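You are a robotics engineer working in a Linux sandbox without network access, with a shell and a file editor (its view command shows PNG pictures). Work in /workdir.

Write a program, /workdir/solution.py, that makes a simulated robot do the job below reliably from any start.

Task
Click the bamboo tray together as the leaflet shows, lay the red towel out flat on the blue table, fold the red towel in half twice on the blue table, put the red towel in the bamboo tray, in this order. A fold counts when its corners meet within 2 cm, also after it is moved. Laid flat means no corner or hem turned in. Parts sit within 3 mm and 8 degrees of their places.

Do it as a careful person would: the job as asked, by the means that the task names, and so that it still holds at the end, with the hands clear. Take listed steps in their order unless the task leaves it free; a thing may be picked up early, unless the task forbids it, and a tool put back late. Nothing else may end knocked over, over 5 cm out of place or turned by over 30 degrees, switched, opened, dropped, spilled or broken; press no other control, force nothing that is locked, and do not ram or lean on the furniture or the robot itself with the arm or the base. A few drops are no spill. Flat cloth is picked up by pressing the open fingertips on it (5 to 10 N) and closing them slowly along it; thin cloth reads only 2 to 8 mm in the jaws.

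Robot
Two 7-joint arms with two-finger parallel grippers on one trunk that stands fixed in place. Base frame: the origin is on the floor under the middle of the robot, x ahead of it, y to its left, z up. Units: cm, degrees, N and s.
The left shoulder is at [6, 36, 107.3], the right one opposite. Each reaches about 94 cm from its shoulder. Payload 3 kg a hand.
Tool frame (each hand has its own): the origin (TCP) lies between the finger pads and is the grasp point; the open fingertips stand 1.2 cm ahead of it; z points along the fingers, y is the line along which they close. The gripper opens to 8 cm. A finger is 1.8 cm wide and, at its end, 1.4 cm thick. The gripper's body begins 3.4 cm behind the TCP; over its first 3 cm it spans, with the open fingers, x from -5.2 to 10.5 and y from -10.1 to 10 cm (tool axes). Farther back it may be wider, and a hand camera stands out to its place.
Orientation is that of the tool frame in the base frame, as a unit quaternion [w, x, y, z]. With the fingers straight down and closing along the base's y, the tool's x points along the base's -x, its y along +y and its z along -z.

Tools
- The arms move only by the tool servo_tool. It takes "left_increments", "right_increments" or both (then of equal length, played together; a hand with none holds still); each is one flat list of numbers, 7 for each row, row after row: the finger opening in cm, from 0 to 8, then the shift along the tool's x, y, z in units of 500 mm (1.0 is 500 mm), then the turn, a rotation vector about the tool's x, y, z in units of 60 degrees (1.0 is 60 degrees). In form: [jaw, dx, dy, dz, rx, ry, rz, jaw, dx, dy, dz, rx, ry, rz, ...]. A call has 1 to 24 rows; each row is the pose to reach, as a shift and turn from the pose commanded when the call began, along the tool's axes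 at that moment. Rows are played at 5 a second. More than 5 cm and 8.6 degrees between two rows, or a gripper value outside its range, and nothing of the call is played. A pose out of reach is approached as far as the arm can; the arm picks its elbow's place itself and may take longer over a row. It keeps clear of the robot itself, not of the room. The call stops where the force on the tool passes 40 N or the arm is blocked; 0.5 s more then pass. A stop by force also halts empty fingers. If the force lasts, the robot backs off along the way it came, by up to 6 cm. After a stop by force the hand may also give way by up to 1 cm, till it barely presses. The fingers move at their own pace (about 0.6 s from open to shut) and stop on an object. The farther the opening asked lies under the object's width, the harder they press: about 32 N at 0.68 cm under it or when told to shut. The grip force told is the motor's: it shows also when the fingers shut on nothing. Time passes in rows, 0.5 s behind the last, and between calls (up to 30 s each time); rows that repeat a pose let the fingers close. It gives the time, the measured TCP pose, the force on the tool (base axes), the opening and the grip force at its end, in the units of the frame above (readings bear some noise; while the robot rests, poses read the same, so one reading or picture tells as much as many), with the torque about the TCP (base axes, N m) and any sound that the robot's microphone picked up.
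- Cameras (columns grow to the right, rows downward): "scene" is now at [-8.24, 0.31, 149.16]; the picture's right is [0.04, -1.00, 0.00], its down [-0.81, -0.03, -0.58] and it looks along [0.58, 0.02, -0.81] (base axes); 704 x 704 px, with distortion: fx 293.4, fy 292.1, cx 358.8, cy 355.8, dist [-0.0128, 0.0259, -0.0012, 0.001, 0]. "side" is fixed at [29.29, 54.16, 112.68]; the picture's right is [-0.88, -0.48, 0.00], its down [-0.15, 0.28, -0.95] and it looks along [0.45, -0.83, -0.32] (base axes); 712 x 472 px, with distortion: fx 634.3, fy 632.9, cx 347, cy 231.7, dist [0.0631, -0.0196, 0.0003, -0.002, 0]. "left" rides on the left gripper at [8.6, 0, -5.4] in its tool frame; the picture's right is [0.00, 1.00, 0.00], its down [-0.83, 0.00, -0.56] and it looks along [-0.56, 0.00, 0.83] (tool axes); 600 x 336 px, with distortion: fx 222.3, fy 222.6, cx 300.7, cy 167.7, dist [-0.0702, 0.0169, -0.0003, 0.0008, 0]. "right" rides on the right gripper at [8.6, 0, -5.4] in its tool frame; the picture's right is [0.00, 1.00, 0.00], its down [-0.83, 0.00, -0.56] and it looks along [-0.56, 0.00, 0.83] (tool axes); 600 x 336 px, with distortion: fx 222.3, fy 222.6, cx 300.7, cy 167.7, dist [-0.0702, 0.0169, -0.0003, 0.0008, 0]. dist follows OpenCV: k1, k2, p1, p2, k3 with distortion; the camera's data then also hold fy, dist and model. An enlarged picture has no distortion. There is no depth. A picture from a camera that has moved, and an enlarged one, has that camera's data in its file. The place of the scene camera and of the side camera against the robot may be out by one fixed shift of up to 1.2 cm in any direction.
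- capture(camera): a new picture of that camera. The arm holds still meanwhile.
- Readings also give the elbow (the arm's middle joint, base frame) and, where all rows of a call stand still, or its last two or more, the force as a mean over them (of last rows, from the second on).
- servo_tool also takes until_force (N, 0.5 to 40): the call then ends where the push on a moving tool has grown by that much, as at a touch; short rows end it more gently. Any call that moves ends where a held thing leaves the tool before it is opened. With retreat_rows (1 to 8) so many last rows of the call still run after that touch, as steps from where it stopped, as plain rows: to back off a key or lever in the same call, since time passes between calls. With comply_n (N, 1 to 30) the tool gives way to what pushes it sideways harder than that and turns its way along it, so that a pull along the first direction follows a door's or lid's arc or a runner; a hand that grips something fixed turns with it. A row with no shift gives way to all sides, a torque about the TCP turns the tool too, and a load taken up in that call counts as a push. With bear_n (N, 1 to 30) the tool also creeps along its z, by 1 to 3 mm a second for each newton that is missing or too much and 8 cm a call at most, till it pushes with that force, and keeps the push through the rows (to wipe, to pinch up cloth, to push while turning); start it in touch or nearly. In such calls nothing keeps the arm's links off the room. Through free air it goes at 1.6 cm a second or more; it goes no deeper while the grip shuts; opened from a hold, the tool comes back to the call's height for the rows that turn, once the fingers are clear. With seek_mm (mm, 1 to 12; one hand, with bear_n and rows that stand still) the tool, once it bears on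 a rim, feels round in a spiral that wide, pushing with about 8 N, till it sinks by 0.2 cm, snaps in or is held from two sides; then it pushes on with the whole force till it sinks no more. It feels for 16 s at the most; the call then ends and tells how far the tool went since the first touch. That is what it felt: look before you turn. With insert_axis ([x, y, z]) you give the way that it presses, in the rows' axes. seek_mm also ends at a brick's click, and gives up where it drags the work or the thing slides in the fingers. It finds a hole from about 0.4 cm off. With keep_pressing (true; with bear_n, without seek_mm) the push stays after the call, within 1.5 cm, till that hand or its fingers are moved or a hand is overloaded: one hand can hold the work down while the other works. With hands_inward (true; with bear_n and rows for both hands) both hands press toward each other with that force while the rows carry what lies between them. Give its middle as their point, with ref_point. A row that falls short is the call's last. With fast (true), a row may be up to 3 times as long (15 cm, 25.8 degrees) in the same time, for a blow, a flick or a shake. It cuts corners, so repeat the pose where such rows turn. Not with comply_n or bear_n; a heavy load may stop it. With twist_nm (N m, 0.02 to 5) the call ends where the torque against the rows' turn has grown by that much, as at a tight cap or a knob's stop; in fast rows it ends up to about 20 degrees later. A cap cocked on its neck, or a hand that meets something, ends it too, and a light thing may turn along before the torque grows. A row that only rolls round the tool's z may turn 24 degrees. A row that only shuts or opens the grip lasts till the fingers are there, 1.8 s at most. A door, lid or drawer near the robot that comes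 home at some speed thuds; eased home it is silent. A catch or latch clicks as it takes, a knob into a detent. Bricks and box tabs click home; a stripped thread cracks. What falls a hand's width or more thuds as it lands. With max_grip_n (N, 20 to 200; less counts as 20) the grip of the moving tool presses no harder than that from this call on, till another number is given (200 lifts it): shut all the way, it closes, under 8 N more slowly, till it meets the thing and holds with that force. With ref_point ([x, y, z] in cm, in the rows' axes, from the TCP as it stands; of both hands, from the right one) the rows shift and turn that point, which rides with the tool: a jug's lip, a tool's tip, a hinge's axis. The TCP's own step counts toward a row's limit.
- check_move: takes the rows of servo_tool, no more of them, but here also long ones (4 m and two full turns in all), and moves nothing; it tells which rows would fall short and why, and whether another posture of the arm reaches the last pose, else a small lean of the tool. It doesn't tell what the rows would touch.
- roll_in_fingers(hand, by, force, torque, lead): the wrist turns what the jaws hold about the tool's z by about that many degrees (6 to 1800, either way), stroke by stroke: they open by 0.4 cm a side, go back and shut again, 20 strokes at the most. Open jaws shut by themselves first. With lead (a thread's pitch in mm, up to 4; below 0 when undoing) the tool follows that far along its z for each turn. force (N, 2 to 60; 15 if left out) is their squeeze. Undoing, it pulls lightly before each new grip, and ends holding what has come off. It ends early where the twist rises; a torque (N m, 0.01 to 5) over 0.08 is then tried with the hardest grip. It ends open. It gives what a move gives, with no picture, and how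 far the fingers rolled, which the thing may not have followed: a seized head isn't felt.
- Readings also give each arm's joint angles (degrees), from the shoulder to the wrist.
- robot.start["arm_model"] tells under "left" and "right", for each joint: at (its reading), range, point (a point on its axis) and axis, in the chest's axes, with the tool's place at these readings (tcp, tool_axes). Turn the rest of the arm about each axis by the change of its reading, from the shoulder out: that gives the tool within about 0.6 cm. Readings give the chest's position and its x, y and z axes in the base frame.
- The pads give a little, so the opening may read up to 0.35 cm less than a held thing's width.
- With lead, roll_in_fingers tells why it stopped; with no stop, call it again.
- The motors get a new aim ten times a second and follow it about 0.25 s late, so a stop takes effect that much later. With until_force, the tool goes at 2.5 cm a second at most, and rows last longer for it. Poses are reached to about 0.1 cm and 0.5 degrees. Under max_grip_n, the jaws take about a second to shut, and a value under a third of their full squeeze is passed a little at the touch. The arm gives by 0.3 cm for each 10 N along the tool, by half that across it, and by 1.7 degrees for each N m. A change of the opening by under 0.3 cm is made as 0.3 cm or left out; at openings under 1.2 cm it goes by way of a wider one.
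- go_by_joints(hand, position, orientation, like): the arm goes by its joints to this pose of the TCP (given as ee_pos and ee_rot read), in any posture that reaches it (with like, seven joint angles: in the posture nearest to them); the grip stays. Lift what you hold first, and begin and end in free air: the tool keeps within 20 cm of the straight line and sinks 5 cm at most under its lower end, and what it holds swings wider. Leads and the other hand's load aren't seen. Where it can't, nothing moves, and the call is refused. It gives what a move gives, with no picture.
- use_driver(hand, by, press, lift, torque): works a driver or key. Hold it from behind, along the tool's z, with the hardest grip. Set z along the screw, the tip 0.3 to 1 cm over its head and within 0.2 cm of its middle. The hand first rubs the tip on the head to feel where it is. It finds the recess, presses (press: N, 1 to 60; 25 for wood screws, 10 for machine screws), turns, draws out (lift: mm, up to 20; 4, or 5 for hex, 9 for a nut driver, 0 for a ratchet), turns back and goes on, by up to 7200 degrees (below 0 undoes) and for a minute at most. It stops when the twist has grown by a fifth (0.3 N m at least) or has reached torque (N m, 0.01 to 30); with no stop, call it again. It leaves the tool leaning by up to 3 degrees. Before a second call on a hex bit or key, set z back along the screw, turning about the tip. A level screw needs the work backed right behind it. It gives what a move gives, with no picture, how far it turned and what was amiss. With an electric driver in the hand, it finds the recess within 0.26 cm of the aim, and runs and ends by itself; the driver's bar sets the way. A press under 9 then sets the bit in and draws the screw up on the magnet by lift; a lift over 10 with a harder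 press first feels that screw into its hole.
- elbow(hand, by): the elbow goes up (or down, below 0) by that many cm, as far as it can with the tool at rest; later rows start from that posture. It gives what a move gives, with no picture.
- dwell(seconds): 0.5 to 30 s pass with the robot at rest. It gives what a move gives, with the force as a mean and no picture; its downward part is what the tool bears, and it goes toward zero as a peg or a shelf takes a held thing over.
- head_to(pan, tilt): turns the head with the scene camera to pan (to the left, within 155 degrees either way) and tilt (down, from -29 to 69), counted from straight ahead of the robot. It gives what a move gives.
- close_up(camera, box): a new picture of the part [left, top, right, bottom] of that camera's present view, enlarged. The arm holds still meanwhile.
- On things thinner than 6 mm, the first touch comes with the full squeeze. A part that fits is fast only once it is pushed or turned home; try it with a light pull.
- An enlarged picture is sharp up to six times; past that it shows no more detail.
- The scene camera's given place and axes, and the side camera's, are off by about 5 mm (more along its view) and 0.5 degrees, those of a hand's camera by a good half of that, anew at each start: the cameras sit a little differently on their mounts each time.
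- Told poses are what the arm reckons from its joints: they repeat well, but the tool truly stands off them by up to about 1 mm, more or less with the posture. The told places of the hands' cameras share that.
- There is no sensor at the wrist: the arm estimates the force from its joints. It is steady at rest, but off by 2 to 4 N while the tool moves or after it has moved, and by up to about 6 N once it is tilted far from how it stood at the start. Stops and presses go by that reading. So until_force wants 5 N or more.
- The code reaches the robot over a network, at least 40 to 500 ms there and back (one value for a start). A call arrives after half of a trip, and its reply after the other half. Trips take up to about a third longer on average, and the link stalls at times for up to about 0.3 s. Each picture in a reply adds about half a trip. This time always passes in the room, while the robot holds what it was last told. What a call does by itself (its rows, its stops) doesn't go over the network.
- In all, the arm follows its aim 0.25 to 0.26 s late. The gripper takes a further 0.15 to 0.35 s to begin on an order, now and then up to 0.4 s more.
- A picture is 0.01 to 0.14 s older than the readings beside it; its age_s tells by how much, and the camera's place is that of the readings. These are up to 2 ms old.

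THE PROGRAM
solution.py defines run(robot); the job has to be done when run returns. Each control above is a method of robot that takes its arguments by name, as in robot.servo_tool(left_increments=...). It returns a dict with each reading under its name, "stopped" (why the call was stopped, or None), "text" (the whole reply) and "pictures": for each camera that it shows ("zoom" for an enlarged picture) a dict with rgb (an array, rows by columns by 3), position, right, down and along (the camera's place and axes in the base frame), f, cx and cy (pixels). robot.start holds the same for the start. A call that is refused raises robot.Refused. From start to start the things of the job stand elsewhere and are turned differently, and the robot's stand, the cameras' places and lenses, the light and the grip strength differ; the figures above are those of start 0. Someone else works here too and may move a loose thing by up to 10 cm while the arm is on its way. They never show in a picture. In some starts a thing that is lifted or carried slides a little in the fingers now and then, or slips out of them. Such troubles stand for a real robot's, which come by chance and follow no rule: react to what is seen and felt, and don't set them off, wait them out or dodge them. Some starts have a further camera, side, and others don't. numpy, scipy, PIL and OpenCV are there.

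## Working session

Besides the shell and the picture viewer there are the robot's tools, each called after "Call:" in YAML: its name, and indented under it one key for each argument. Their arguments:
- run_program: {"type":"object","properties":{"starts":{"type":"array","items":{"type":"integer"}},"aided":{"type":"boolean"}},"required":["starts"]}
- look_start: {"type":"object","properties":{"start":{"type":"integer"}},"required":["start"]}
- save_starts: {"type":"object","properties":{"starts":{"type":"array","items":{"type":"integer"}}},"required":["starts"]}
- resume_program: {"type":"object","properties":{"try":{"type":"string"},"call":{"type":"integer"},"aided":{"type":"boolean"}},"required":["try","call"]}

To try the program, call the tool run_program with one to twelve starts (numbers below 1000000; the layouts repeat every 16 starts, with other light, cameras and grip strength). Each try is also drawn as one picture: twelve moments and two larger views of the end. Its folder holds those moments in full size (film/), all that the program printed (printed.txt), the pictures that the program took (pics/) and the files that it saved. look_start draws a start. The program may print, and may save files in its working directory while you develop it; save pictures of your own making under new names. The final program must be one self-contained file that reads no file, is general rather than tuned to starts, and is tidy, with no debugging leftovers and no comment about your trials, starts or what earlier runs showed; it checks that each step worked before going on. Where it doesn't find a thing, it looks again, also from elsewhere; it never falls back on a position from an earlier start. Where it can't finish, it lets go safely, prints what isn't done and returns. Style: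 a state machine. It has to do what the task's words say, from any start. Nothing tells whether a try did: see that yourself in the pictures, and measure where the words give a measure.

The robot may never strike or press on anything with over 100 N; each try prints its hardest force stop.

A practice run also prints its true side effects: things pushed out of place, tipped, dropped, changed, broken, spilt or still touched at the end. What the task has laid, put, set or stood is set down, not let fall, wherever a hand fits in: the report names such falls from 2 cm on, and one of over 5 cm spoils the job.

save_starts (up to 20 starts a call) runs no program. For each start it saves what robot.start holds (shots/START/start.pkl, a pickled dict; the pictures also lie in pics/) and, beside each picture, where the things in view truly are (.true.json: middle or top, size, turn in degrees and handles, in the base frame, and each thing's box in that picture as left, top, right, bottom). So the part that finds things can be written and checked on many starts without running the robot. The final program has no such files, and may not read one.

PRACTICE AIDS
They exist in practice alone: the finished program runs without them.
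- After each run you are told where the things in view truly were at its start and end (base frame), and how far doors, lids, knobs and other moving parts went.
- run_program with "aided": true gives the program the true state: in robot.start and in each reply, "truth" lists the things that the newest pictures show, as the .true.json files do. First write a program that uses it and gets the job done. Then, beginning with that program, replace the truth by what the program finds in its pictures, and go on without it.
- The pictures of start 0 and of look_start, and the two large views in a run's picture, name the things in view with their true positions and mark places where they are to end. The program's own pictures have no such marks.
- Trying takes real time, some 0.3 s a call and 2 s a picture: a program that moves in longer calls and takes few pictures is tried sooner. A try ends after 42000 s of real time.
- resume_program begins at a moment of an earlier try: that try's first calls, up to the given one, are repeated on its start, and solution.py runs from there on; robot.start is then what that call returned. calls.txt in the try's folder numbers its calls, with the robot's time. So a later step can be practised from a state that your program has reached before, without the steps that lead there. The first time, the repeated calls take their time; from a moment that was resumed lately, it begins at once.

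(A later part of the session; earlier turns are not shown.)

```bash
cd /workdir; cat src/z_job.py src/d_find.py src/b_shapes.py; cat dev/x1.py dev/x2.py
```

```text
# ---------------------------------------------------------------- the job

ATTEMPTS = 12                   # how often one step is tried


class Job(Assembly, Laundry):
    """The state machine: each state is a method that gives the next state, or None at the end."""

    calibrated = False

    def carry_on(self):
        """Go on with the first step that is not done yet."""
        if not self.calibrated:
            return self.look_round
        if len(self.seated) < len(SITES):
            return self.find_parts
        return self.check_stowed if self.laid_in else self.clear_table

    def recover(self):
        """Put down what the hands hold and take them out of the way."""
        if len(self.seated) == len(SITES):
            self.put_towel_down()
        else:
            self.put_part_down()
            if self.loose and self.loose[0][0] == self.kind and self.arms.pose("right")[2, 3] < TOP + 30:
                return self.find_again
        self.arms.park(jaw=8.0)
        return self.carry_on

    def give_up(self):
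        """Say what is left to do, and leave the work in a safe state."""
        steps = [f"click in the {kind}" for k, (kind, _) in enumerate(SITES) if k not in self.seated]
        steps += ["lay the towel flat", "fold it", "fold it again", "put it in the tray"][self.folds + bool(self.folds):]
        print("Not done: " + ", ".join(steps) + ".")
        try:
            self.recover()
            self.arms.park()
        except (Trouble, self.arms.robot.Refused) as trouble:
            print(f"The hands could not be taken clear: {trouble}")

    def work(self):
        state, visits = self.carry_on, collections.Counter()
        while state:
            key = state.__name__, len(self.seated), self.folds
            visits[key] += state not in (self.carry_on, self.judge_towel, self.smooth)
            if state not in (self.carry_on, self.judge_towel): log("==", *key)  #DEV
            if V.over(self): return  #DEV
            if visits[key] > ATTEMPTS:
                return self.give_up()
            try:
                state = state()
            except (Trouble, self.arms.robot.Refused) as trouble:
                print(f"{state.__name__}: {trouble}")
                log("TROUBLE", trouble)  #DEV
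                state = self.recover


def run(robot):
    Job(robot).work()


# ---------------------------------------------------------------- finding things

def cells(x, y, step, height=0.0):
    return grid(np.arange(*x, step), np.arange(*y, step), [height])


def on_table(table, points, margin=0.0):
    local = carry(inverse(table), points)
    return (np.abs(local[..., 0] - TABLE_SIZE[0] / 2) < TABLE_SIZE[0] / 2 - margin) & (
        np.abs(local[..., 1]) < TABLE_SIZE[1] / 2 - margin)


def patches(view, wanted, height, step, join=1):
    """Connected patches of a mask on the level plane at a height, as points, largest first."""
    xs, ys = np.arange(15, 120, step), np.arange(-90, 90, step)
    points = grid(xs, ys, [height]).reshape(len(xs), len(ys), 3)
    mask = wanted(points, view.project(points)).astype(np.uint8)
    count, labels = cv2.connectedComponents(cv2.morphologyEx(mask, cv2.MORPH_CLOSE, disc(join)))
    return sorted((points[labels == k] for k in range(1, count)), key=len, reverse=True)


def find_table(view):
    """The table's pose: its origin is the middle of its front edge."""
    return search(view, TABLE, [shift(0, 0, TOP)], cells((20, 60), (-35, 35), 0.7), view.colour("table"), 0.7)


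def find_leaflet(view, table):
    poses = [table @ turn(Z, yaw) for yaw in np.arange(-24, 25, 3.0)]
    return search(view, LEAFLET, poses, cells((28, 62), (-42, 42), 1.0), view.colour("paper"), 1.0)


def find_tray(view, table):
    colour = view.colour("tray")
    found = patches(view, lambda p, uv: (sample(colour, uv) > 0.5) & on_table(table, p, 2.5), TOP + RIM / 2, 0.5)
    if not found:
        return None, 0.0
    (x, y), _, yaw = cv2.minAreaRect(found[0][:, :2].astype(np.float32))
    poses = [shift(x, y, TOP) @ turn(Z, yaw + quarter + extra) for quarter in range(0, 360, 90) for extra in (-3, 0, 3)]
    return search(view, TRAY, poses, cells((-4, 4.1), (-4, 4.1), 0.5), colour, 0.5, count=2)


def resting(kind, lying, yaw, floor=TOP):
    """The pose of a part whose middle is over the base origin, standing or lying on its side."""
    shape = SHAPES[kind]
    height = shape.high[1] if lying else shape.middle[2]
    return shift(0, 0, floor + height) @ turn(Z, yaw) @ turn(X, (94 if kind == "rail" else 90) * lying) @ shift(*-shape.middle)


def middle_of(kind, pose):
    return carry(pose, SHAPES[kind].middle)


def is_lying(pose):
    return pose[2, 2] < 0.7


def covered(view, things, margin):
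    """A mask of the pixels that known things (shape, pose) take up, with a margin in pixels."""
    mask = np.zeros(view.light.shape, np.uint8)
    for shape, pose in things:
        for prism in shape.prisms:
            corners = view.project(carry(pose, prism.corners))
            cv2.fillConvexPoly(mask, cv2.convexHull(np.rint(np.clip(corners, -9999, 9999)).astype(np.int32)), 1)
    return cv2.dilate(mask, disc(margin)) > 0


def towel_mask(view, scale):
    """The red of the towel and the cream lines in it, but not dark things that lie on it."""
    red = cv2.morphologyEx((view.colour("towel") > 0.5).astype(np.uint8), cv2.MORPH_OPEN, disc(1))
    around = blur(view.light * red, 2 * scale) / (blur(red.astype(np.float32), 2 * scale) + 1e-6)
    lines = (view.light > around + 0.1) | (view.colour("towel") > 0.2)
    return (cv2.morphologyEx(red, cv2.MORPH_CLOSE, disc(1.2 * scale)) > 0) & lines


def in_tray(tray, points, margin=0.0):
    local = carry(inverse(tray), points)
    return (np.abs(local[..., 0]) < 14.4 - margin) & (np.abs(local[..., 1]) < 11 - margin)


def part_colour(view, kind, point, tray):
    """Where a view has the colour of a part; in front of the tray, the part has to stand out from bamboo."""
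    differs = ramp(view.red - 0.3 * view.yellow, 0.22, 0.27) if kind == "board" else ramp(view.yellow, 0.36, 0.26)
    return np.where(covered(view, [(TRAY, tray)], 0), differs, view.colour(kind, view.scale(point)))


def find_part(view, kind, middle, floor, region, tray, others):
    """The likeliest pose of a kind of part in a region of a floor, and its score; others are known things."""
    scale = view.scale(middle)
    unexplained = ~covered(view, others + [(TRAY, tray)] * int(floor == TOP), 3)
    free = unexplained & ~towel_mask(view, scale)
    colour = part_colour(view, kind, middle, tray) * free
    edges = blur(np.abs(view.grain(1)) * free, 0.6 * scale)
    hint = (blur(colour, 1) > 0.5) & (edges > 0.06)
    if kind == "block":
        hint |= (edges > 0.15) & free & (view.colour("table") > 0.5)
    found = [(None, 0.0)]
    for lying in (False, True):
        poses = [resting(kind, lying, yaw, floor) for yaw in range(0, 360 if lying else 180, 5)]
        for patch in patches(view, lambda points, uv: sample(hint, uv) & region(points),
                             middle_of(kind, poses[0])[2], 0.45, 3)[:5]:
            if len(patch) > 15:
                found.append(search(view, SHAPES[kind], poses, patch * [1, 1, 0], colour, 0.45, 3, (), unexplained))
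    return max(found, key=lambda item: item[1])


def widest_four(hull):
    """The four points of a convex ring that span the largest area: near left, near right, far right, far left."""
    lever = np.cross(hull[None, :, None] - hull[:, None, None], hull[None, None] - hull[:, None, None])[..., 2]
    a, c = np.unravel_index(np.ptp(lever, axis=2).argmax(), lever.shape[:2])
    four = hull[[a, lever[a, c].argmin(), c, lever[a, c].argmax()]]
    return max((np.roll(four, k, 0) for k in range(4)),
               key=lambda ring: sum(corner @ toward(135 + 90 * k) for k, corner in enumerate(ring)))


class Outline:
    """The towel as it shows from above: its area, its four outermost corners in turn and how it fills them."""

    def __init__(self, view, place, height=TOP, step=0.25):
        xs, ys = np.arange(place.front - 12, place.front + 72, step), np.arange(-85, 85, step)
        points = grid(xs, ys, [height]).reshape(len(xs), len(ys), 3)
        uv = view.project(points).astype(np.float32)
        red, blue = (cv2.remap(view.colour(name).astype(np.float32), uv, None, cv2.INTER_LINEAR) > 0.5
                     for name in ("towel", "table"))
        red = cv2.morphologyEx(red.astype(np.uint8), cv2.MORPH_OPEN, disc(1))
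        hem = (cv2.dilate(red, disc(1.3 / step)) > 0) & ~blue & place.bare(points, 0.4)
        mask = cv2.morphologyEx(red | hem, cv2.MORPH_CLOSE, disc(0.8 / step))
        rims, _ = cv2.findContours(mask, cv2.RETR_EXTERNAL, cv2.CHAIN_APPROX_NONE)
        rim = max(rims, key=cv2.contourArea, default=None)
        if rim is None or cv2.contourArea(rim) * step ** 2 < 60:
            raise Trouble("the towel is not in sight")
        self.cloth = points[cv2.drawContours(0 * mask, [rim], 0, 1, -1) > 0]
        self.rim = points[rim[:, 0, 1], rim[:, 0, 0]]
        self.area = len(self.cloth) * step ** 2
        self.corners = widest_four(self.rim[cv2.convexHull(rim, returnPoints=False)[:, 0]])
        self.sides = np.linalg.norm(np.roll(self.corners, -1, 0) - self.corners, axis=1)
        self.first = int(self.sides[1::2].sum() > self.sides[::2].sum())        # the first long side
        within = np.linalg.norm(self.cloth - self.corners[:, None], axis=2) < 7
        self.flaws = np.abs(within.sum(1) * step ** 2 - 43)
        self.dent = -Prism(self.corners - Z * 50, Z * 100).distance(self.rim).min()
        redness = blur(red.astype(np.float32), 0.4 / step)[rim[:, 0, 1], rim[:, 0, 0]]
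        self.white_side = np.sign(np.cov(redness, self.rim[:, 0])[0, 1])        # 1: the white hem is in front; -1: behind

    def square_corner(self, k):
        """A corner of an outline that lies square to the table, from the two edges that meet in it."""
        near = self.rim[np.linalg.norm(self.rim - self.corners[k], axis=1) < 6]
        outward = toward(135 + 90 * k).round() + Z
        return np.sort(near * outward, 0)[-len(near) // 3:].mean(0) * outward


# ---------------------------------------------------------------- shapes

class Prism:
    """A convex ring of points, drawn out along a vector."""

    def __init__(self, ring, along):
        self.ring, self.along = np.array(ring, float), np.array(along, float)
        self.corners = np.r_[self.ring, self.ring + self.along]
        self.middle = self.corners.mean(0)
        sides = np.cross(np.roll(self.ring, -1, 0) - self.ring, self.along)
        sides *= np.sign(np.sum(sides * (self.ring - self.middle), 1))[:, None]
        self.normals = np.array([unit(n) for n in (*sides, -self.along, self.along)])
        self.offsets = np.sum(self.normals * [*self.ring, self.ring[0], self.ring[0] + self.along], 1)

    def edges(self):
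        """Both ends of each edge and the normals of its two faces."""
        for k, a in enumerate(self.ring):
            b = self.ring[(k + 1) % len(self.ring)]
            yield a, b, self.normals[k], self.normals[-2]
            yield a + self.along, b + self.along, self.normals[k], self.normals[-1]
            yield b, b + self.along, self.normals[k], self.normals[(k + 1) % len(self.ring)]

    def distance(self, points):
        return (points @ self.normals.T - self.offsets).max(-1)

    def hides(self, points, eye):
        depth = points @ self.normals.T - self.offsets + 0.01
        rate = (eye - points) @ self.normals.T
        with np.errstate(divide="ignore", invalid="ignore"):
            cross = -depth / rate
        enter = np.where(rate < 0, cross, 0).max(1)
        leave = np.where(rate >= 0, cross, 1).min(1)
        return enter < leave


def box(x, y, z):
    return Prism([(x[0], y[0], z[0]), (x[1], y[0], z[0]), (x[1], y[1], z[0]), (x[0], y[1], z[0])],
                 (0, 0, z[1] - z[0]))


def post(x, y, radius, z, sides=18):
    return Prism([(x, y, z[0]) + radius * toward(a) for a in range(0, 360, 360 // sides)], (0, 0, z[1] - z[0]))


class Shape:
    """A solid of prisms with points along its edges.

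    marks are further outlines on its top; letters are points on its print and on the blank face below it.
    """

    def __init__(self, prisms, marks=(), letters=None, pitch=0.35):
        self.prisms, self.letters = prisms, letters
        edges = [edge for prism in prisms for edge in prism.edges()]
        edges += [(a, b, Z, Z) for mark in marks for a, b in zip(mark.ring, np.roll(mark.ring, -1, 0))]
        samples = []
        for a, b, one, other in edges:
            count = max(1, round(np.linalg.norm(b - a) / pitch))
            samples += [(a + (b - a) * (k + 0.5) / count, unit(b - a), one, other) for k in range(count)]
        self.points, self.tangents, self.one, self.other = np.array(samples).transpose(1, 0, 2)
        bend = np.sum(self.one * self.other, 1)
        self.sharp = (bend < 0.5) | (bend > 0.9999)
        self.low, self.high = self.points.min(0), self.points.max(0)
        self.middle = (prisms[0].corners.min(0) + prisms[0].corners.max(0)) / 2
        self.core = np.concatenate([(self.points[mine][::3] + prism.middle) / 2 for prism in prisms
                                    for mine in [prism.distance(self.points) < 0.01]])

    def distance(self, points):
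        return np.min([prism.distance(points) for prism in self.prisms], 0)

    def seen_from(self, eye):
        """Indices of the edge points that show, and their weights: outline counts more than creases."""
        one = np.sum((eye - self.points) * self.one, 1) > 0
        other = np.sum((eye - self.points) * self.other, 1) > 0
        weight = (one != other) + 0.4 * (one & other & self.sharp)
        shown = np.flatnonzero(weight)
        for prism in self.prisms if len(self.prisms) > 1 else ():
            shown = shown[~prism.hides(self.points[shown], eye)]
        return shown, weight[shown]


def rounded_board(length, thickness, height, radius):
    arc = [(length / 2 - radius, height - radius) + radius * toward(a)[:2] for a in np.linspace(0, 90, 6)]
    half = [(length / 2, 0), *arc]
    ring = half + [(-x, z) for x, z in reversed(half)]
    return Prism([(x, -thickness / 2, z) for x, z in ring], (0, thickness, 0))


# Each thing has x along its length, z up as it is to stand, and its origin under its middle.
TABLE = Shape([box((0, TABLE_SIZE[0]), (-TABLE_SIZE[1] / 2, TABLE_SIZE[1] / 2), (-0.01, 0))], pitch=2)
TRAY_BODY = box((-16.4, 16.4), (-12.4, 12.4), (0, RIM))
TRAY_HOLLOWS = [box((-14.4, 14.4), (-11, 11), (RIM, 3)), box((14.75, 16.05), (-7.05, 7.05), (RIM, 3)),
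                box((-16.05, -14.75), (-4.05, 4.05), (RIM, 3))]
TRAY = Shape([TRAY_BODY], TRAY_HOLLOWS, pitch=0.6)
TRAY_WITH_PINS = Shape([TRAY_BODY] + [post(x, y, 0.3, (RIM, RIM + 1), 8) for x in (6, -6) for y in (11.7, -11.7)],
                       TRAY_HOLLOWS)
TRAY_WALLS = Shape([box((x - 1, x + 1), (-12.4, 12.4), (0, RIM)) for x in (15.4, -15.4)]
                   + [box((-16.4, 16.4), (y - 0.7, y + 0.7), (0, RIM)) for y in (11.7, -11.7)]
                   + TRAY_WITH_PINS.prisms[1:], pitch=0.6)
BEHIND_LEAFLET = Shape([Prism([(0, -21, 0), (15.1, -21, 26.4), (20, -21, 26.4), (20, -21, 0)], 42 * Y)], pitch=1.0)
LEAFLET = Shape([Prism([(0, -21, 0.2), (15.1, -21, 26.4), (15.4, -21, 26.2), (0.3, -21, 0)], 42 * Y)], pitch=1.5)
SHAPES = {
    "board": Shape([rounded_board(14, 1.2, 5.2, 1.5)]),
    "block": Shape([box((-4, 4), (-0.6, 0.6), (0, 4.2))],
                   letters=[grid(np.linspace(-3, 3, 13), [0.6], z) for z in ((2.75, 3.35), (0.8, 1.6))]),
    "rail": Shape([box((-7.35, 7.35), (-0.7, 0.7), (2.5, 3.5)), post(-6, 0, 0.8, (0, 2.55)), post(6, 0, 0.8, (0, 2.55))]),
}
def run(robot):
    import time
    t=time.time(); h=int(np.asarray(robot.start['pictures']['scene']['rgb'],np.int64).sum())
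    V.cap=800; V.peeks=False; log('variant',0)
    try: Job(robot).work()
    except Exception as e: log(traceback.format_exc()[-700:])
    log('END real',time.time()-t,'cpu',time.process_time())
def run(robot):
    job=Job(robot); arms=job.arms
    try:
        job.look_round(); job.calibrate()
        job.seated=[0,1]; job.seated_parts=lambda:[]
        job.find_parts(); kind,pose=job.loose[0]
        arms.travel({'right':looking_at(spot(pose),25,180,22)}); pose,_=job.part_near(job.eyes.hand('right'),spot(pose))
        opts=[]
        for along in (6,-6):
            p=carry(pose,np.array([along,0,1.0])); p[2]=TOP+1.75; head=bearing(-pose[:3,2])
            a=hand_at(p,head,18); b=hand_at(p+1.2*Z,head,-52)
            opts.append((strain('right',a)+strain('right',b)-min(2,gap(hand_shape(4),a,job.obstacles()))-min(2,gap(hand_shape(4),b,job.obstacles())),a,b))
        c,a,b=min(opts,key=lambda o:o[0]); log('flip cost',c)
        arms.travel({'right':raised(a,6)},jaw=3.2); arms.move('right',a,step=1,until_force=10); arms.grip(['right'],0); log('post',arms.width('right'))
        b=hand_at(spot(a)+1.2*Z,bearing(-pose[:3,2]),-52)
        arms.move('right',raised(a,2.5),raised(b,1)); arms.move('right',b,step=.5,until_force=10); arms.grip(['right'],5); arms.rise(['right'],10)
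        state=job.find_parts; n=0
        while state not in (job.stand_up,job.align) and n<14:
            log('==',state.__name__); n+=1
            try: state=state()
            except Trouble as t: log('TROUBLE',t); state=job.recover
            if state==job.draw_tray_near: 
                job.loose=sorted(job.loose,key=lambda it:np.linalg.norm(spot(it[1])-spot(pose))); state=job.pick
        log('reached',state.__name__)
    except Exception as e: log(traceback.format_exc()[-700:])
```

```bash
cd /workdir; for s in 388 391 394 397 398 389; do echo "== $s"; grep -E "close|gripped|foot|near|seen|Trouble|trouble|state" runs/044_start$s/log.txt | cut -c1-200 | head -30; done
```

```text
== 388
  24.6   seen 8 rail 1.40 [59.15 -9.61 75.  ] True err [ 0.08  0.06 -0.21] yaw -0.9 tilt 94/94.0
  24.6   seen 8 rail 1.39 [46.59  1.68 75.  ] True err [ 0.19  0.07 -0.05] yaw 0.0 tilt 94/94.0
  35.9   near 9 (np.float64(1.36), array([59.1 , -9.63, 75.  ]), np.True_, 'err [ 0.1   0.06 -0.16] yaw -0.9 tilt 94/94.0')
  60.7   seen 11 rail 1.39 [46.59  1.68 75.  ] True err [ 0.19  0.07 -0.06] yaw 0.1 tilt 94/94.0
  60.7   seen 11 rail 1.22 [61.21 -9.75 75.  ] True err [ 0.1  -0.91 -1.2 ] yaw -0.9 tilt 180/94.0
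  70.8   close 12 0.75 [-0.62 -0.01 -0.01] err [-0.51 -0.92 -1.33] yaw -0.8 tilt 180/94.0
  70.8   near 12 (np.float64(0.73), array([61.35, -9.13, 75.  ]), np.True_, 'err [-0.52 -0.92 -1.34] yaw -0.8 tilt 180/94.0')
  77.5   gripped 1.32 28.50 [-0.4  0.2  7.7]
== 391
  30.5   seen 8 rail 1.28 [ 56.64 -11.25  75.  ] True err [-0.1   0.08  0.11] yaw -0.2 tilt 94/94.0
  30.5   seen 8 rail 1.20 [49.03  1.86 75.  ] True err [ 0.19  0.07 -0.01] yaw -0.2 tilt 94/94.0
  42.9   near 9 (np.float64(1.22), array([ 56.64, -11.25,  75.  ]), np.True_, 'err [-0.08  0.08  0.1 ] yaw 0.4 tilt 94/94.0')
  68.2   seen 11 rail 1.20 [49.02  1.86 75.  ] True 
  68.2   seen 11 rail 1.00 [ 59.99 -13.2   75.  ] True 
  78.7   close 12 0.54 [ 0.76 -0.02  0.01] 
  78.7   near 12 (np.float64(0.69), array([ 57.28, -10.89,  74.  ]), np.False_, '')
  83.8   seen 14 rail 1.20 [49.02  1.86 75.  ] True 
  83.8   seen 14 rail 1.00 [ 59.98 -13.22  75.  ] True 
  93.9   close 15 0.57 [ 0.21 -0.01  0.06] 
  93.9   near 15 (np.float64(0.65), array([ 56.99, -11.72,  74.  ]), np.False_, '')
 102.7   gripped 1.33 30.10 [0.5 0.2 0.6]
== 394
  28.7   seen 8 rail 1.29 [58.49 -7.18 75.  ] True err [-0.03  0.07 -0.05] yaw 0.2 tilt 94/94.0
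  28.7   seen 8 rail 1.23 [ 54.09 -18.96  75.  ] True err [-0.13  0.07 -0.12] yaw -0.5 tilt 94/94.0
  41.1   near 9 (np.float64(1.26), array([58.72, -7.08, 75.  ]), np.True_, 'err [-0.26  0.08  0.03] yaw 0.3 tilt 94/94.0')
  61.2   seen 11 rail 1.24 [ 54.09 -18.96  75.  ] True err [-0.13  0.07 -0.13] yaw -0.5 tilt 94/94.0
  61.2   seen 11 rail 1.13 [57.7  -5.97 74.  ] False err [-0.87  0.4   0.05] yaw -0.5 tilt 180/0.0
  72.5   close 12 0.88 [ 0.63 -1.02  3.36] err [-0.27 -0.61  0.05] yaw 2.9 tilt 180/0.0
  72.5   near 12 (np.float64(0.76), array([58.45, -6.58, 74.  ]), np.False_, 'err [-0.18 -0.26  0.05] yaw 1.4 tilt 180/0.0')
  80.2   gripped 0.00 23.10 [-2.2 -1.8  1.3]
  90.5   foot 1.34
 101.4   near 14 (np.float64(1.08), array([57.7, -5.8, 74. ]), np.False_, '')
 107.4   close 15 0.90 [-0.42  0.69 -1.05] 
 107.4   near 15 (np.float64(0.81), array([58.03, -6.28, 74.  ]), np.False_, '')
 126.3   near 17 (np.float64(1.18), array([57.52, -5.65, 74.  ]), np.False_, '')
 132.5   close 18 0.91 [-0.6   0.77 -0.44] 
 132.5   near 18 (np.float64(0.8), array([58.  , -6.27, 74.  ]), np.False_, '')
 140.6   gripped 0.00 23.20 [-1.4  0.   0.8]
 150.6   foot 1.50
 169.9   near 20 (np.float64(1.33), array([57.74, -6.54, 74.  ]), np.False_, 'err [ 0.47 -0.02  0.05] yaw 0.6 tilt 180/0.0')
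 176.1   close 21 0.86 [-0.32  0.65  3.65] err [0.18 0.62 0.05] yaw 4.3 tilt 180/0.0
 176.1   near 21 (np.float64(0.82), array([57.96, -7.17, 74.  ]), np.False_, 'err [-0.23 -0.57  0.05] yaw 4.9 tilt 180/0.0')
 184.2   gripped 0.00 20.90 [-1.6 -0.1  1.4]
 194.3   foot 1.41
== 397
  26.3   seen 8 rail 1.25 [57.43 -4.64 75.  ] True err [-0.1   0.08  0.  ] yaw -0.1 tilt 94/94.0
  26.3   seen 8 rail 1.18 [55.89 12.36 75.  ] True err [-0.21  0.07 -0.06] yaw 0.4 tilt 94/94.0
  38.4   near 9 (np.float64(1.27), array([57.66, -4.68, 75.  ]), np.True_, 'err [ 0.12  0.07 -0.04] yaw -0.2 tilt 94/94.0')
  65.1   seen 11 rail 1.18 [55.89 12.36 75.  ] True err [-0.21  0.07 -0.06] yaw 0.4 tilt 94/94.0
  65.1   seen 11 rail 1.00 [56.27 -5.84 74.  ] False err [0.88 0.6  0.05] yaw -0.2 tilt 180/0.0
  75.5   close 12 0.91 [-0.62 -0.1  -0.07] err [0.25 0.49 0.05] yaw -0.2 tilt 180/0.0
  75.5   near 12 (np.float64(0.87), array([56.88, -5.97, 74.  ]), np.False_, 'err [0.26 0.49 0.05] yaw -0.2 tilt 180/0.0')
  82.8   gripped 0.00 28.90 [ 0.3 -0.9  0.2]
  92.0   foot 1.61
 104.1   near 14 (np.float64(1.29), array([57.8 , -4.06, 75.  ]), np.True_, 'err [ 0.14  0.07 -0.04] yaw -0.4 tilt 94/94.0')
 109.0   close 15 1.26 [-0.08  0.    0.  ] err [ 0.06  0.07 -0.02] yaw -0.4 tilt 94/94.0
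 115.2   gripped 1.12 40.30 [2.4 0.  0.3]
 126.2   near 17 (np.float64(1.09), array([ 53.53, -13.47,  75.  ]), np.True_, 'err [-0.04  0.06 -0.15] yaw 0.1 tilt 94/94.0')
 131.1   close 18 1.20 [ 0.02 -0.   -0.  ] err [-0.02  0.06 -0.18] yaw 0.1 tilt 94/94.0
 137.2   gripped 1.12 39.90 [1.9 1.1 0.5]
== 398
  25.4   seen 8 rail 1.29 [ 61.11 -16.98  75.  ] True err [-0.29  0.08  0.05] yaw 0.1 tilt 94/94.0
  25.4   seen 8 rail 0.70 [58.35 -6.8  75.  ] True err [ 0.25  0.06 -0.24] yaw -2.1 tilt 94/94.0
  35.3   near 9 (np.float64(1.25), array([ 61.39, -16.99,  75.  ]), np.True_, 'err [-0.02  0.08  0.02] yaw 0.1 tilt 94/94.0')
  55.0   seen 11 rail 1.18 [ 59.15 -17.67  74.  ] False 
  55.0   seen 11 rail 0.69 [58.34 -6.83 75.  ] True 
  63.3   close 12 0.89 [-1.6   0.53  2.55] 
  63.3   near 12 (np.float64(0.81), array([ 60.67, -18.37,  74.  ]), np.False_, '')
  71.2   gripped 0.00 22.70 [ 0.3 -0.1  1.5]
  80.6   foot 1.61
  92.3   near 14 (np.float64(1.22), array([ 60.82, -16.24,  75.  ]), np.True_, 'err [-0.02  0.07 -0.03] yaw 0.2 tilt 94/94.0')
  97.4   close 15 1.26 [-0.02 -0.    0.01] err [-0.04  0.07 -0.09] yaw 0.1 tilt 94/94.0
 103.5   gripped 1.15 29.20 [-0.8  1.1  1.5]
== 389
  28.3   seen 8 rail 1.18 [ 55.15 -16.27  75.  ] True err [-0.12  0.07 -0.04] yaw -0.4 tilt 94/94.0
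  28.3   seen 8 rail 0.81 [ 57.97 -22.14  74.  ] False err [-5.48  6.23  0.95] yaw -40.1 tilt 94/0.0
  40.9   near 9 (np.float64(1.11), array([ 55.19, -16.35,  75.  ]), np.True_, 'err [-0.15  0.07 -0.13] yaw -1.1 tilt 94/94.0') (np.float64(0.62), array([ 63.16, -28.74,  75.6 ]), np.True_, 'err [-12.1
  64.8   seen 11 rail 0.81 [ 57.75 -17.26  75.  ] True err [-1.9  -0.89 -0.95] yaw -0.3 tilt 180/94.0
  64.8   seen 11 rail 0.75 [ 58.15 -22.18  74.  ] False err [-4.87  5.61  0.05] yaw -39.0 tilt 180/0.0
  64.8   seen 13 rail 0.81 [ 52.68 -14.9   74.  ] False err [-1.72  1.53  0.05] yaw 2.4 tilt 180/0.0
  64.8   seen 13 rail 0.83 [ 57.41 -21.96  74.  ] False err [-4.08  5.6   0.05] yaw -38.9 tilt 180/0.0
  64.8    seen [35.01 42.25 49.26 -4.75 82.26  5.25 67.76 52.75] true [47.7, -5.0, 75.8, 81.3, 4.8, 75.2, 67.5, 52.6, 74.1, 33.5, 42.5, 73.8] 76.40 1.00
  90.4   seen 17 rail 1.42 [50.54  0.53 75.  ] True err [-0.04  0.06 -0.28] yaw -0.3 tilt 94/94.0
  90.4   seen 17 rail 0.81 [ 57.74 -17.26  75.  ] True err [-1.89 -0.89 -0.95] yaw -0.2 tilt 180/94.0
 101.1   close 18 0.66 [ 1.28 -0.02 -0.02] err [-0.6  -0.91 -1.17] yaw 0.0 tilt 180/94.0
 101.1   near 18 (np.float64(0.89), array([ 55.  , -14.33,  74.  ]), np.False_, 'err [0.57 1.03 0.05] yaw 0.3 tilt 180/0.0')
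 105.8   close 19 0.90 [-0.66  0.03  0.07] err [-0.09  1.06  0.05] yaw 0.4 tilt 180/0.0
 105.8   near 19 (np.float64(0.88), array([ 54.54, -14.49,  74.  ]), np.False_, 'err [0.09 1.06 0.05] yaw 0.6 tilt 180/0.0')
 113.4   gripped 0.00 33.50 [ 3.1 -0.3 -0.2]
 123.4   foot 1.40
 136.4   near 21 (np.float64(1.05), array([ 53.6 , -12.42,  75.  ]), np.True_, 'err [ 0.11  0.06 -0.23] yaw -0.3 tilt 94/94.0') (np.float64(0.62), array([ 59.83, -22.16,  75.6 ]), np.True_, 'err [7.46
 142.8   close 22 1.26 [-0.03  0.   -0.  ] err [ 0.08  0.06 -0.2 ] yaw -0.2 tilt 94/94.0
 149.4   gripped 1.12 43.30 [ 1.3  0.3 -0.2]
```

```bash
cd /workdir; cat src/c_view.py; cat dev/lib.py; cat src/f_eyes.py
```

```text
# ---------------------------------------------------------------- pictures

def ramp(value, zero, one):
    return np.clip((value - zero) / (one - zero), 0, 1)


def blur(image, sigma):
    return cv2.GaussianBlur(image, (0, 0), sigma)


def disc(radius):
    return cv2.getStructuringElement(cv2.MORPH_ELLIPSE, (2 * int(radius) + 1,) * 2)


def sample(image, uv):
    """The image at the nearest pixels; zero outside it."""
    u, v = np.rint(uv[..., 0]).astype(int), np.rint(uv[..., 1]).astype(int)
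    inside = (u >= 0) & (u < image.shape[1]) & (v >= 0) & (v < image.shape[0])
    return image[v * inside, u * inside] * inside


class View:
    """An undistorted picture with its camera's pose and its colours, relative to the table's."""

    def __init__(self, picture, error, tint=None):
        self.rgb = np.asarray(picture["rgb"], np.float32)
        self.f, self.centre = picture["f"], np.array([picture["cx"], picture["cy"]])
        self.told = shift(*picture["position"])
        self.told[:3, :3] = Rotation.from_matrix(
            np.transpose([picture["right"], picture["down"], picture["along"]])).as_matrix()
        self.camera = self.told @ motion(error)
        self.grains, self.strokes = {}, None
        logs = np.log(blur(self.rgb, 1.0) + 2)
        self.light = logs.mean(2)
        chroma = logs[..., :2] - logs[..., 1:]
        self.tint = self.table_tint(chroma) if tint is None else tint
        self.red, self.yellow = (chroma - self.tint).astype(np.float32).transpose(2, 0, 1)

    def table_tint(self, chroma):
        """The table is the bluest of the large surfaces in front of the robot."""
        uv = self.project(grid(np.arange(45, 95, 0.7), np.arange(-60, 50, 0.7), [TOP]))
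        found = np.stack([sample(blur(chroma[..., k], 2), uv) for k in (0, 1)], 1)
        found = found[found.any(1)]
        order = np.argsort(found.sum(1))
        return np.median(found[order[len(order) // 10:len(order) // 3]], 0)

    def project(self, points, camera=None):
        local = carry(inverse(self.camera if camera is None else camera), points)
        return local[..., :2] / np.maximum(local[..., 2:], 0.1) * self.f + self.centre

    def scale(self, point):
        """Pixels for each cm at a point."""
        return self.f / np.linalg.norm(point - spot(self.camera))

    def colour(self, name, scale=8.0):
        """How well each pixel suits a material, from 0 to 1."""
        red, yellow = self.red, self.yellow
        if name == "table":
            return ramp(red + yellow, 0.34, 0.22)
        if name == "paper":
            return ramp(red + yellow, 0.15, 0.3)
        if name == "towel":
            return ramp(red - yellow, 0.35, 0.55)
        if name == "tray":
            return ramp(yellow, 0.2, 0.33) * ramp(red - yellow, 0.15, 0.0)
        if name == "board":
            return ramp(yellow, 0.1, 0.22) * ramp(red - yellow, -0.14, -0.04) * ramp(red - yellow, 0.5, 0.3)
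        around = np.ones((int(5.5 * scale),) * 2, np.uint8)
        dark = cv2.morphologyEx(self.light, cv2.MORPH_BLACKHAT, around)
        if name == "rail":
            return ramp(dark, 0.35, 0.7) * ramp(red + yellow, 0.75, 0.5)
        return ramp(dark, 0.1, 0.35) * ramp(red + yellow, 0.22, 0.08)

    def grain(self, sigma):
        """Sharp edges (not soft shadows) as complex numbers of twice their angle, about 1 in size."""
        if not self.grains:
            logs = np.log(self.rgb + 8)
            logs += 1.5 * (logs - logs.mean(2, keepdims=True))
            fine, soft = ((cv2.Sobel(image, -1, 1, 0) + 1j * cv2.Sobel(image, -1, 0, 1)) / 8
                          for image in (blur(logs, 1.0), blur(logs, 3.0)))
            size = np.sqrt((np.abs(fine) ** 2).mean(2))
            sharp = ramp(size - np.sqrt((np.abs(soft) ** 2).mean(2)) - np.median(size), 0, 0.015 + np.median(size))
            self.grains[0] = sharp * (fine ** 2).mean(2) / (size ** 2 + 1e-9)
        sigma = round(2 * sigma) / 2
        if sigma not in self.grains:
            field = self.grains[0]
            self.grains[sigma] = (blur(field.real, sigma) + 1j * blur(field.imag, sigma)) * np.hypot(1, sigma / 2)
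        return self.grains[sigma]

    def lettering(self):
        """Thin strokes that are much lighter than their surroundings and not red."""
        if self.strokes is None:
            lighter = cv2.morphologyEx(self.light, cv2.MORPH_TOPHAT, disc(4))
            thin = ramp(lighter, 0.15, 0.35) * ramp(blur(self.red + self.yellow, 3), 0.45, 0.3)
            self.strokes = ramp(blur(thin, 2), 0.05, 0.35)
        return self.strokes

    def shows(self, uv):
        """Which pixels lie within the picture."""
        return np.all((uv > 3) & (uv < np.array(self.rgb.shape[1::-1]) - 4), 1)

    def outline(self, shape, pose, camera=None, hidden_by=()):
        """The visible edge points of a shape (in its own frame), their pixels, outward normals and weights."""
        camera = self.camera if camera is None else camera
        shown, weight = shape.seen_from(carry(inverse(pose), spot(camera)))
        points = shape.points[shown]
        world = carry(pose, points)
        uv = self.project(world, camera)
        ahead, out = (self.project(carry(pose, points + 0.01 * way[shown]), camera) - uv
                      for way in (shape.tangents, shape.one + shape.other))
        normals = ahead[:, ::-1] * [1, -1] / (np.linalg.norm(ahead, axis=1, keepdims=True) + 1e-9)
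        normals[np.sum(normals * out, 1) < 0] *= -1
        keep = self.shows(uv)
        for other, other_pose in hidden_by:
            for prism in other.prisms:
                keep &= ~prism.hides(carry(inverse(other_pose), world), carry(inverse(other_pose), spot(camera)))
        return points[keep], uv[keep], normals[keep], weight[keep]

    def edges_near(self, uv, normals, reach):
        """Offset along each normal to the likeliest edge within reach, and that edge's clearness (0 to 1)."""
        steps = np.arange(-np.ceil(reach) - 1.5, np.ceil(reach) + 1.6, 0.5)
        line = uv[:, None] + normals[:, None] * steps[:, None]
        profile = 0
        for side in (-1.5, 0, 1.5):
            at = (line + side * normals[:, None, ::-1] * [1, -1]).astype(np.float32)
            profile = profile + cv2.remap(self.rgb, at, None, cv2.INTER_LINEAR, borderMode=cv2.BORDER_REPLICATE) / 3
        rise = profile[:, 3:] + profile[:, 2:-1] - profile[:, 1:-2] - profile[:, :-3]
        grey = rise.mean(2, keepdims=True)
        size = np.sqrt(grey[..., 0] ** 2 + 4 * ((rise - grey) ** 2).mean(2)) / (profile.mean((1, 2))[:, None] + 10)
        offsets = steps[2:-1] - 0.25
        before, here, after = size[:, :-2], size[:, 1:-1], size[:, 2:]
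        merit = (here >= before) * (here > after) * here * np.exp(-0.7 * (offsets[1:-1] / reach) ** 2)
        best = np.arange(len(uv)), merit.argmax(1)
        fine = 0.25 * (after - before)[best] / np.maximum((2 * here - before - after)[best], 1e-9)
        return offsets[1:-1][best[1]] + np.clip(fine, -0.25, 0.25), ramp(here[best], 0.05, 0.25) * (merit[best] > 0)


def fit(model, spread, reaches=(6, 4, 2.5, 2)):
    """Adjust numbers, each with its prior spread, till outlines lie on the pictures' edges.

    model(numbers) lists (view, camera, shape, pose, hidden_by). Gives the numbers and, for each
    item, the share of its outline that lies on an edge.
    """
    numbers = np.zeros(len(spread))
    for reach in (*reaches, None):
        marks = []
        for view, camera, shape, pose, hidden_by in model(numbers):
            points, uv, normals, weight = view.outline(shape, pose, camera, hidden_by)
            offset, clear = view.edges_near(uv, normals, reach or 2) if len(uv) else (weight, weight)
            marks.append((points, uv + normals * offset[:, None], normals, weight, offset, clear))
        if reach is None:
            return numbers, [np.sum(weight * clear * np.exp(-(offset / 1.5) ** 2)) / (weight.sum() + 3)
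                             for *_, weight, offset, clear in marks]

        def misfit(trial):
            parts = [trial / spread]
            for (view, camera, _, pose, _), (points, goal, normals, weight, _, clear) in zip(model(trial), marks):
                miss = np.sum((view.project(carry(pose, points), camera) - goal) * normals, 1) / (0.3 * reach)
                parts.append(np.sign(miss) * np.sqrt(weight * clear * np.log1p(miss ** 2)))
            return np.concatenate(parts)

        numbers = least_squares(misfit, numbers, x_scale=spread, max_nfev=8).x


def slid(pose, numbers):
    """A pose shifted on the table and turned about the vertical through it."""
    return placed(turn(Z, numbers[2]) @ pose, spot(pose) + [numbers[0], numbers[1], 0])


def settle(view, shape, pose, reach=0.5, hidden_by=()):
    """Fit a thing that rests on the table to one view."""
    wide = max(3.0, reach * view.scale(spot(pose)))
    numbers, _ = fit(lambda n: [(view, view.camera, shape, slid(pose, n), hidden_by)],
                              np.array([1.0, 1.0, 8.0]), (wide, (wide + 2) / 2, 2.5, 2))
    return slid(pose, numbers)


def likeness(view, shape, pose, shifts, grain, colour, band, hidden_by=()):
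    """For each shift of the pose: edges along the outline, the colour within it, and none just outside."""
    points, _, normals, weight = view.outline(shape, pose, hidden_by=hidden_by)
    uv = view.project(carry(pose, points) + shifts[:, None])
    expected = weight * (normals[:, 0] - 1j * normals[:, 1]) ** 2 / (weight.sum() + 3)
    outer = weight == 1
    step = sample(colour, (uv - band * normals)[:, outer]) - sample(colour, (uv + band * normals)[:, outer])
    within = sample(colour, view.project(carry(pose, shape.core) + shifts[:, None]))
    score = (sample(grain, uv) @ expected).real + 0.4 * step.sum(1) / (outer.sum() + 3) + 0.4 * within.mean(1)
    if shape.letters is not None:
        eye = unit(carry(inverse(pose), spot(view.camera)))
        text, blank = (sample(view.lettering(), view.project(carry(pose, strip * [1, np.sign(eye[1]), 1])
                                                             + shifts[:, None])).mean(1) for strip in shape.letters)
        score += 0.6 * ramp(abs(eye[1]), 0.1, 0.35) * (text - blank - 0.4)
    return score


def search(view, shape, poses, shifts, colour, step, count=4, hidden_by=(), free=1):
    """Try each pose at each shift (step apart) and fit the best few; gives the best pose and its score."""
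    band = max(1.5, step * view.scale(spot(poses[0]) + shifts.mean(0)))
    grain, tried, fitted = view.grain(band / 2) * free, [], []
    for pose in poses:
        middle = shift(*shifts.mean(0)) @ pose
        score = likeness(view, shape, middle, shifts - shifts.mean(0), grain, colour, band, hidden_by)
        tried.append((score.max(), shift(*shifts[score.argmax()]) @ pose))
    starts = []
    for _, pose in sorted(tried, key=lambda item: -item[0]):
        if len(starts) < count and all(np.any(apart(pose, other) > [2 * step, 12]) for other in starts):
            starts.append(pose)
            pose = settle(view, shape, pose, step, hidden_by)
            score = likeness(view, shape, pose, np.zeros((1, 3)), view.grain(1) * free, colour, 3, hidden_by)
            fitted.append((pose, score[0]))
    return max(fitted, key=lambda item: item[1])
import glob,sys,os
sys.path.insert(0,'/workdir/dev')
for _f in sorted(glob.glob('/workdir/src/[a-y]_*.py')): exec(compile(open(_f).read(),_f,'exec'))
from data import *
from mont import mont
def thing(T,name): return [t for t in T if t['name']==name and ('centre' in t or name=='blue table')]
NAMES={'board':'back board','block':'name block','rail':'black side rail'}
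np.set_printoptions(precision=2,suppress=True,linewidth=200)
def draw(v,items,k=1,g=0.7):
    im=cv2.resize(bright(v.rgb[...,::-1],g),None,fx=k,fy=k,interpolation=cv2.INTER_CUBIC)
    for sh,pose in items:
        _,uv,_,w=v.outline(sh,pose)
        for p,ww in zip(uv,w): cv2.circle(im,tuple(np.round(((p+.5)*k-.5)*16).astype(int)),12,(0,255,0) if ww>.9 else (0,200,255),-1,cv2.LINE_AA,4)
    return im
def crop(v,im,pt,r,k=1):
    c=v.project(np.array(pt,float))*k; s=r*v.scale(np.array(pt,float))*k
    return cv2.getRectSubPix(im,(int(2*s),int(2*s)),tuple(map(float,c)))
import pickle
def lastrun(start=None):
    return sorted(glob.glob('/workdir/runs/*_start%s'%('*' if start is None else start)))[-1]
def records(run):
    out={}
    with open(run+'/views.pkl','rb') as f:
        while True:
            try: r=pickle.load(f)
            except EOFError: return out
            out[r['n']]=r
def view_of(r,error=None):
    z=dict(r['pic']); z['rgb']=cv2.imdecode(z['rgb'],1); v=View(z,r['error'] if error is None else error,r['tint']); v.truth=r['truth']; v.n=r['n']; return v
def log(*a): print(*['%.2f'%x if isinstance(x,(float,np.floating)) else x for x in a])
exec(open('/workdir/dev/devtools.py').read().split('DEVNAMES')[0].join(['','']) if 0 else 'DEVNAMES'+open('/workdir/dev/devtools.py').read().split('DEVNAMES',1)[1])
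def held_records(run):
    H={}
    with open(run+'/held.pkl','rb') as f:
        while True:
            try: h=pickle.load(f); H[h[0]]=h
            except EOFError: return H
class FakeArms:
    def __init__(s,r): s.r=r
    def pose(s,h): return s.r['pose'][h]
    def width(s,h): return s.r['width'][h]


# ---------------------------------------------------------------- cameras

class Eyes:
    """Takes pictures and keeps what is learnt about each camera: its mounting error and the table's tint."""

    def __init__(self, robot, arms):
        self.robot, self.arms = robot, arms
        self.error = {camera: np.zeros(6) for camera in ("scene", *HANDS)}
        self.tint, self.full = {}, dict(robot.start["pictures"])

    def aim_head(self, pan, tilt):
        self.robot.head_to(pan=pan, tilt=tilt)
        self.full["scene"] = self.robot.capture(camera="scene")["pictures"]["scene"]

    def take(self, camera, corners=None):
        height, width = self.full[camera]["rgb"].shape[:2]
        corners = np.clip([0, 0, width, height] if corners is None else corners, 0, [width, height] * 2)
        reply = self.robot.close_up(camera=camera, box=[int(value) for value in corners])
        view = View(reply["pictures"]["zoom"], self.error[camera], self.tint.get(camera))
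        self.tint[camera] = view.tint
        keep(self, camera, view, reply)  #DEV
        return view

    def scene(self, x, y):
        """The scene camera's view of a stretch of the table."""
        uv = View(self.full["scene"], self.error["scene"], np.zeros(2)).project(grid(x, y, (TOP, TOP + 6)))
        return self.take("scene", np.r_[uv.min(0), uv.max(0)])

    def hand(self, hand):
        self.arms.reading = self.robot.dwell(seconds=0.5)
        return self.take(hand, (70, 0, 530, 258))


def looking_at(point, distance, heading, lean):
    """The pose of a hand whose camera has a point in the middle of its picture."""
    pose = hand_at((0, 0, 0), heading, lean)
    return placed(pose, np.asarray(point) - carry(pose, np.array([8.6, 0, -5.4]) + distance * np.array([-0.37, 0, 0.93])))
```

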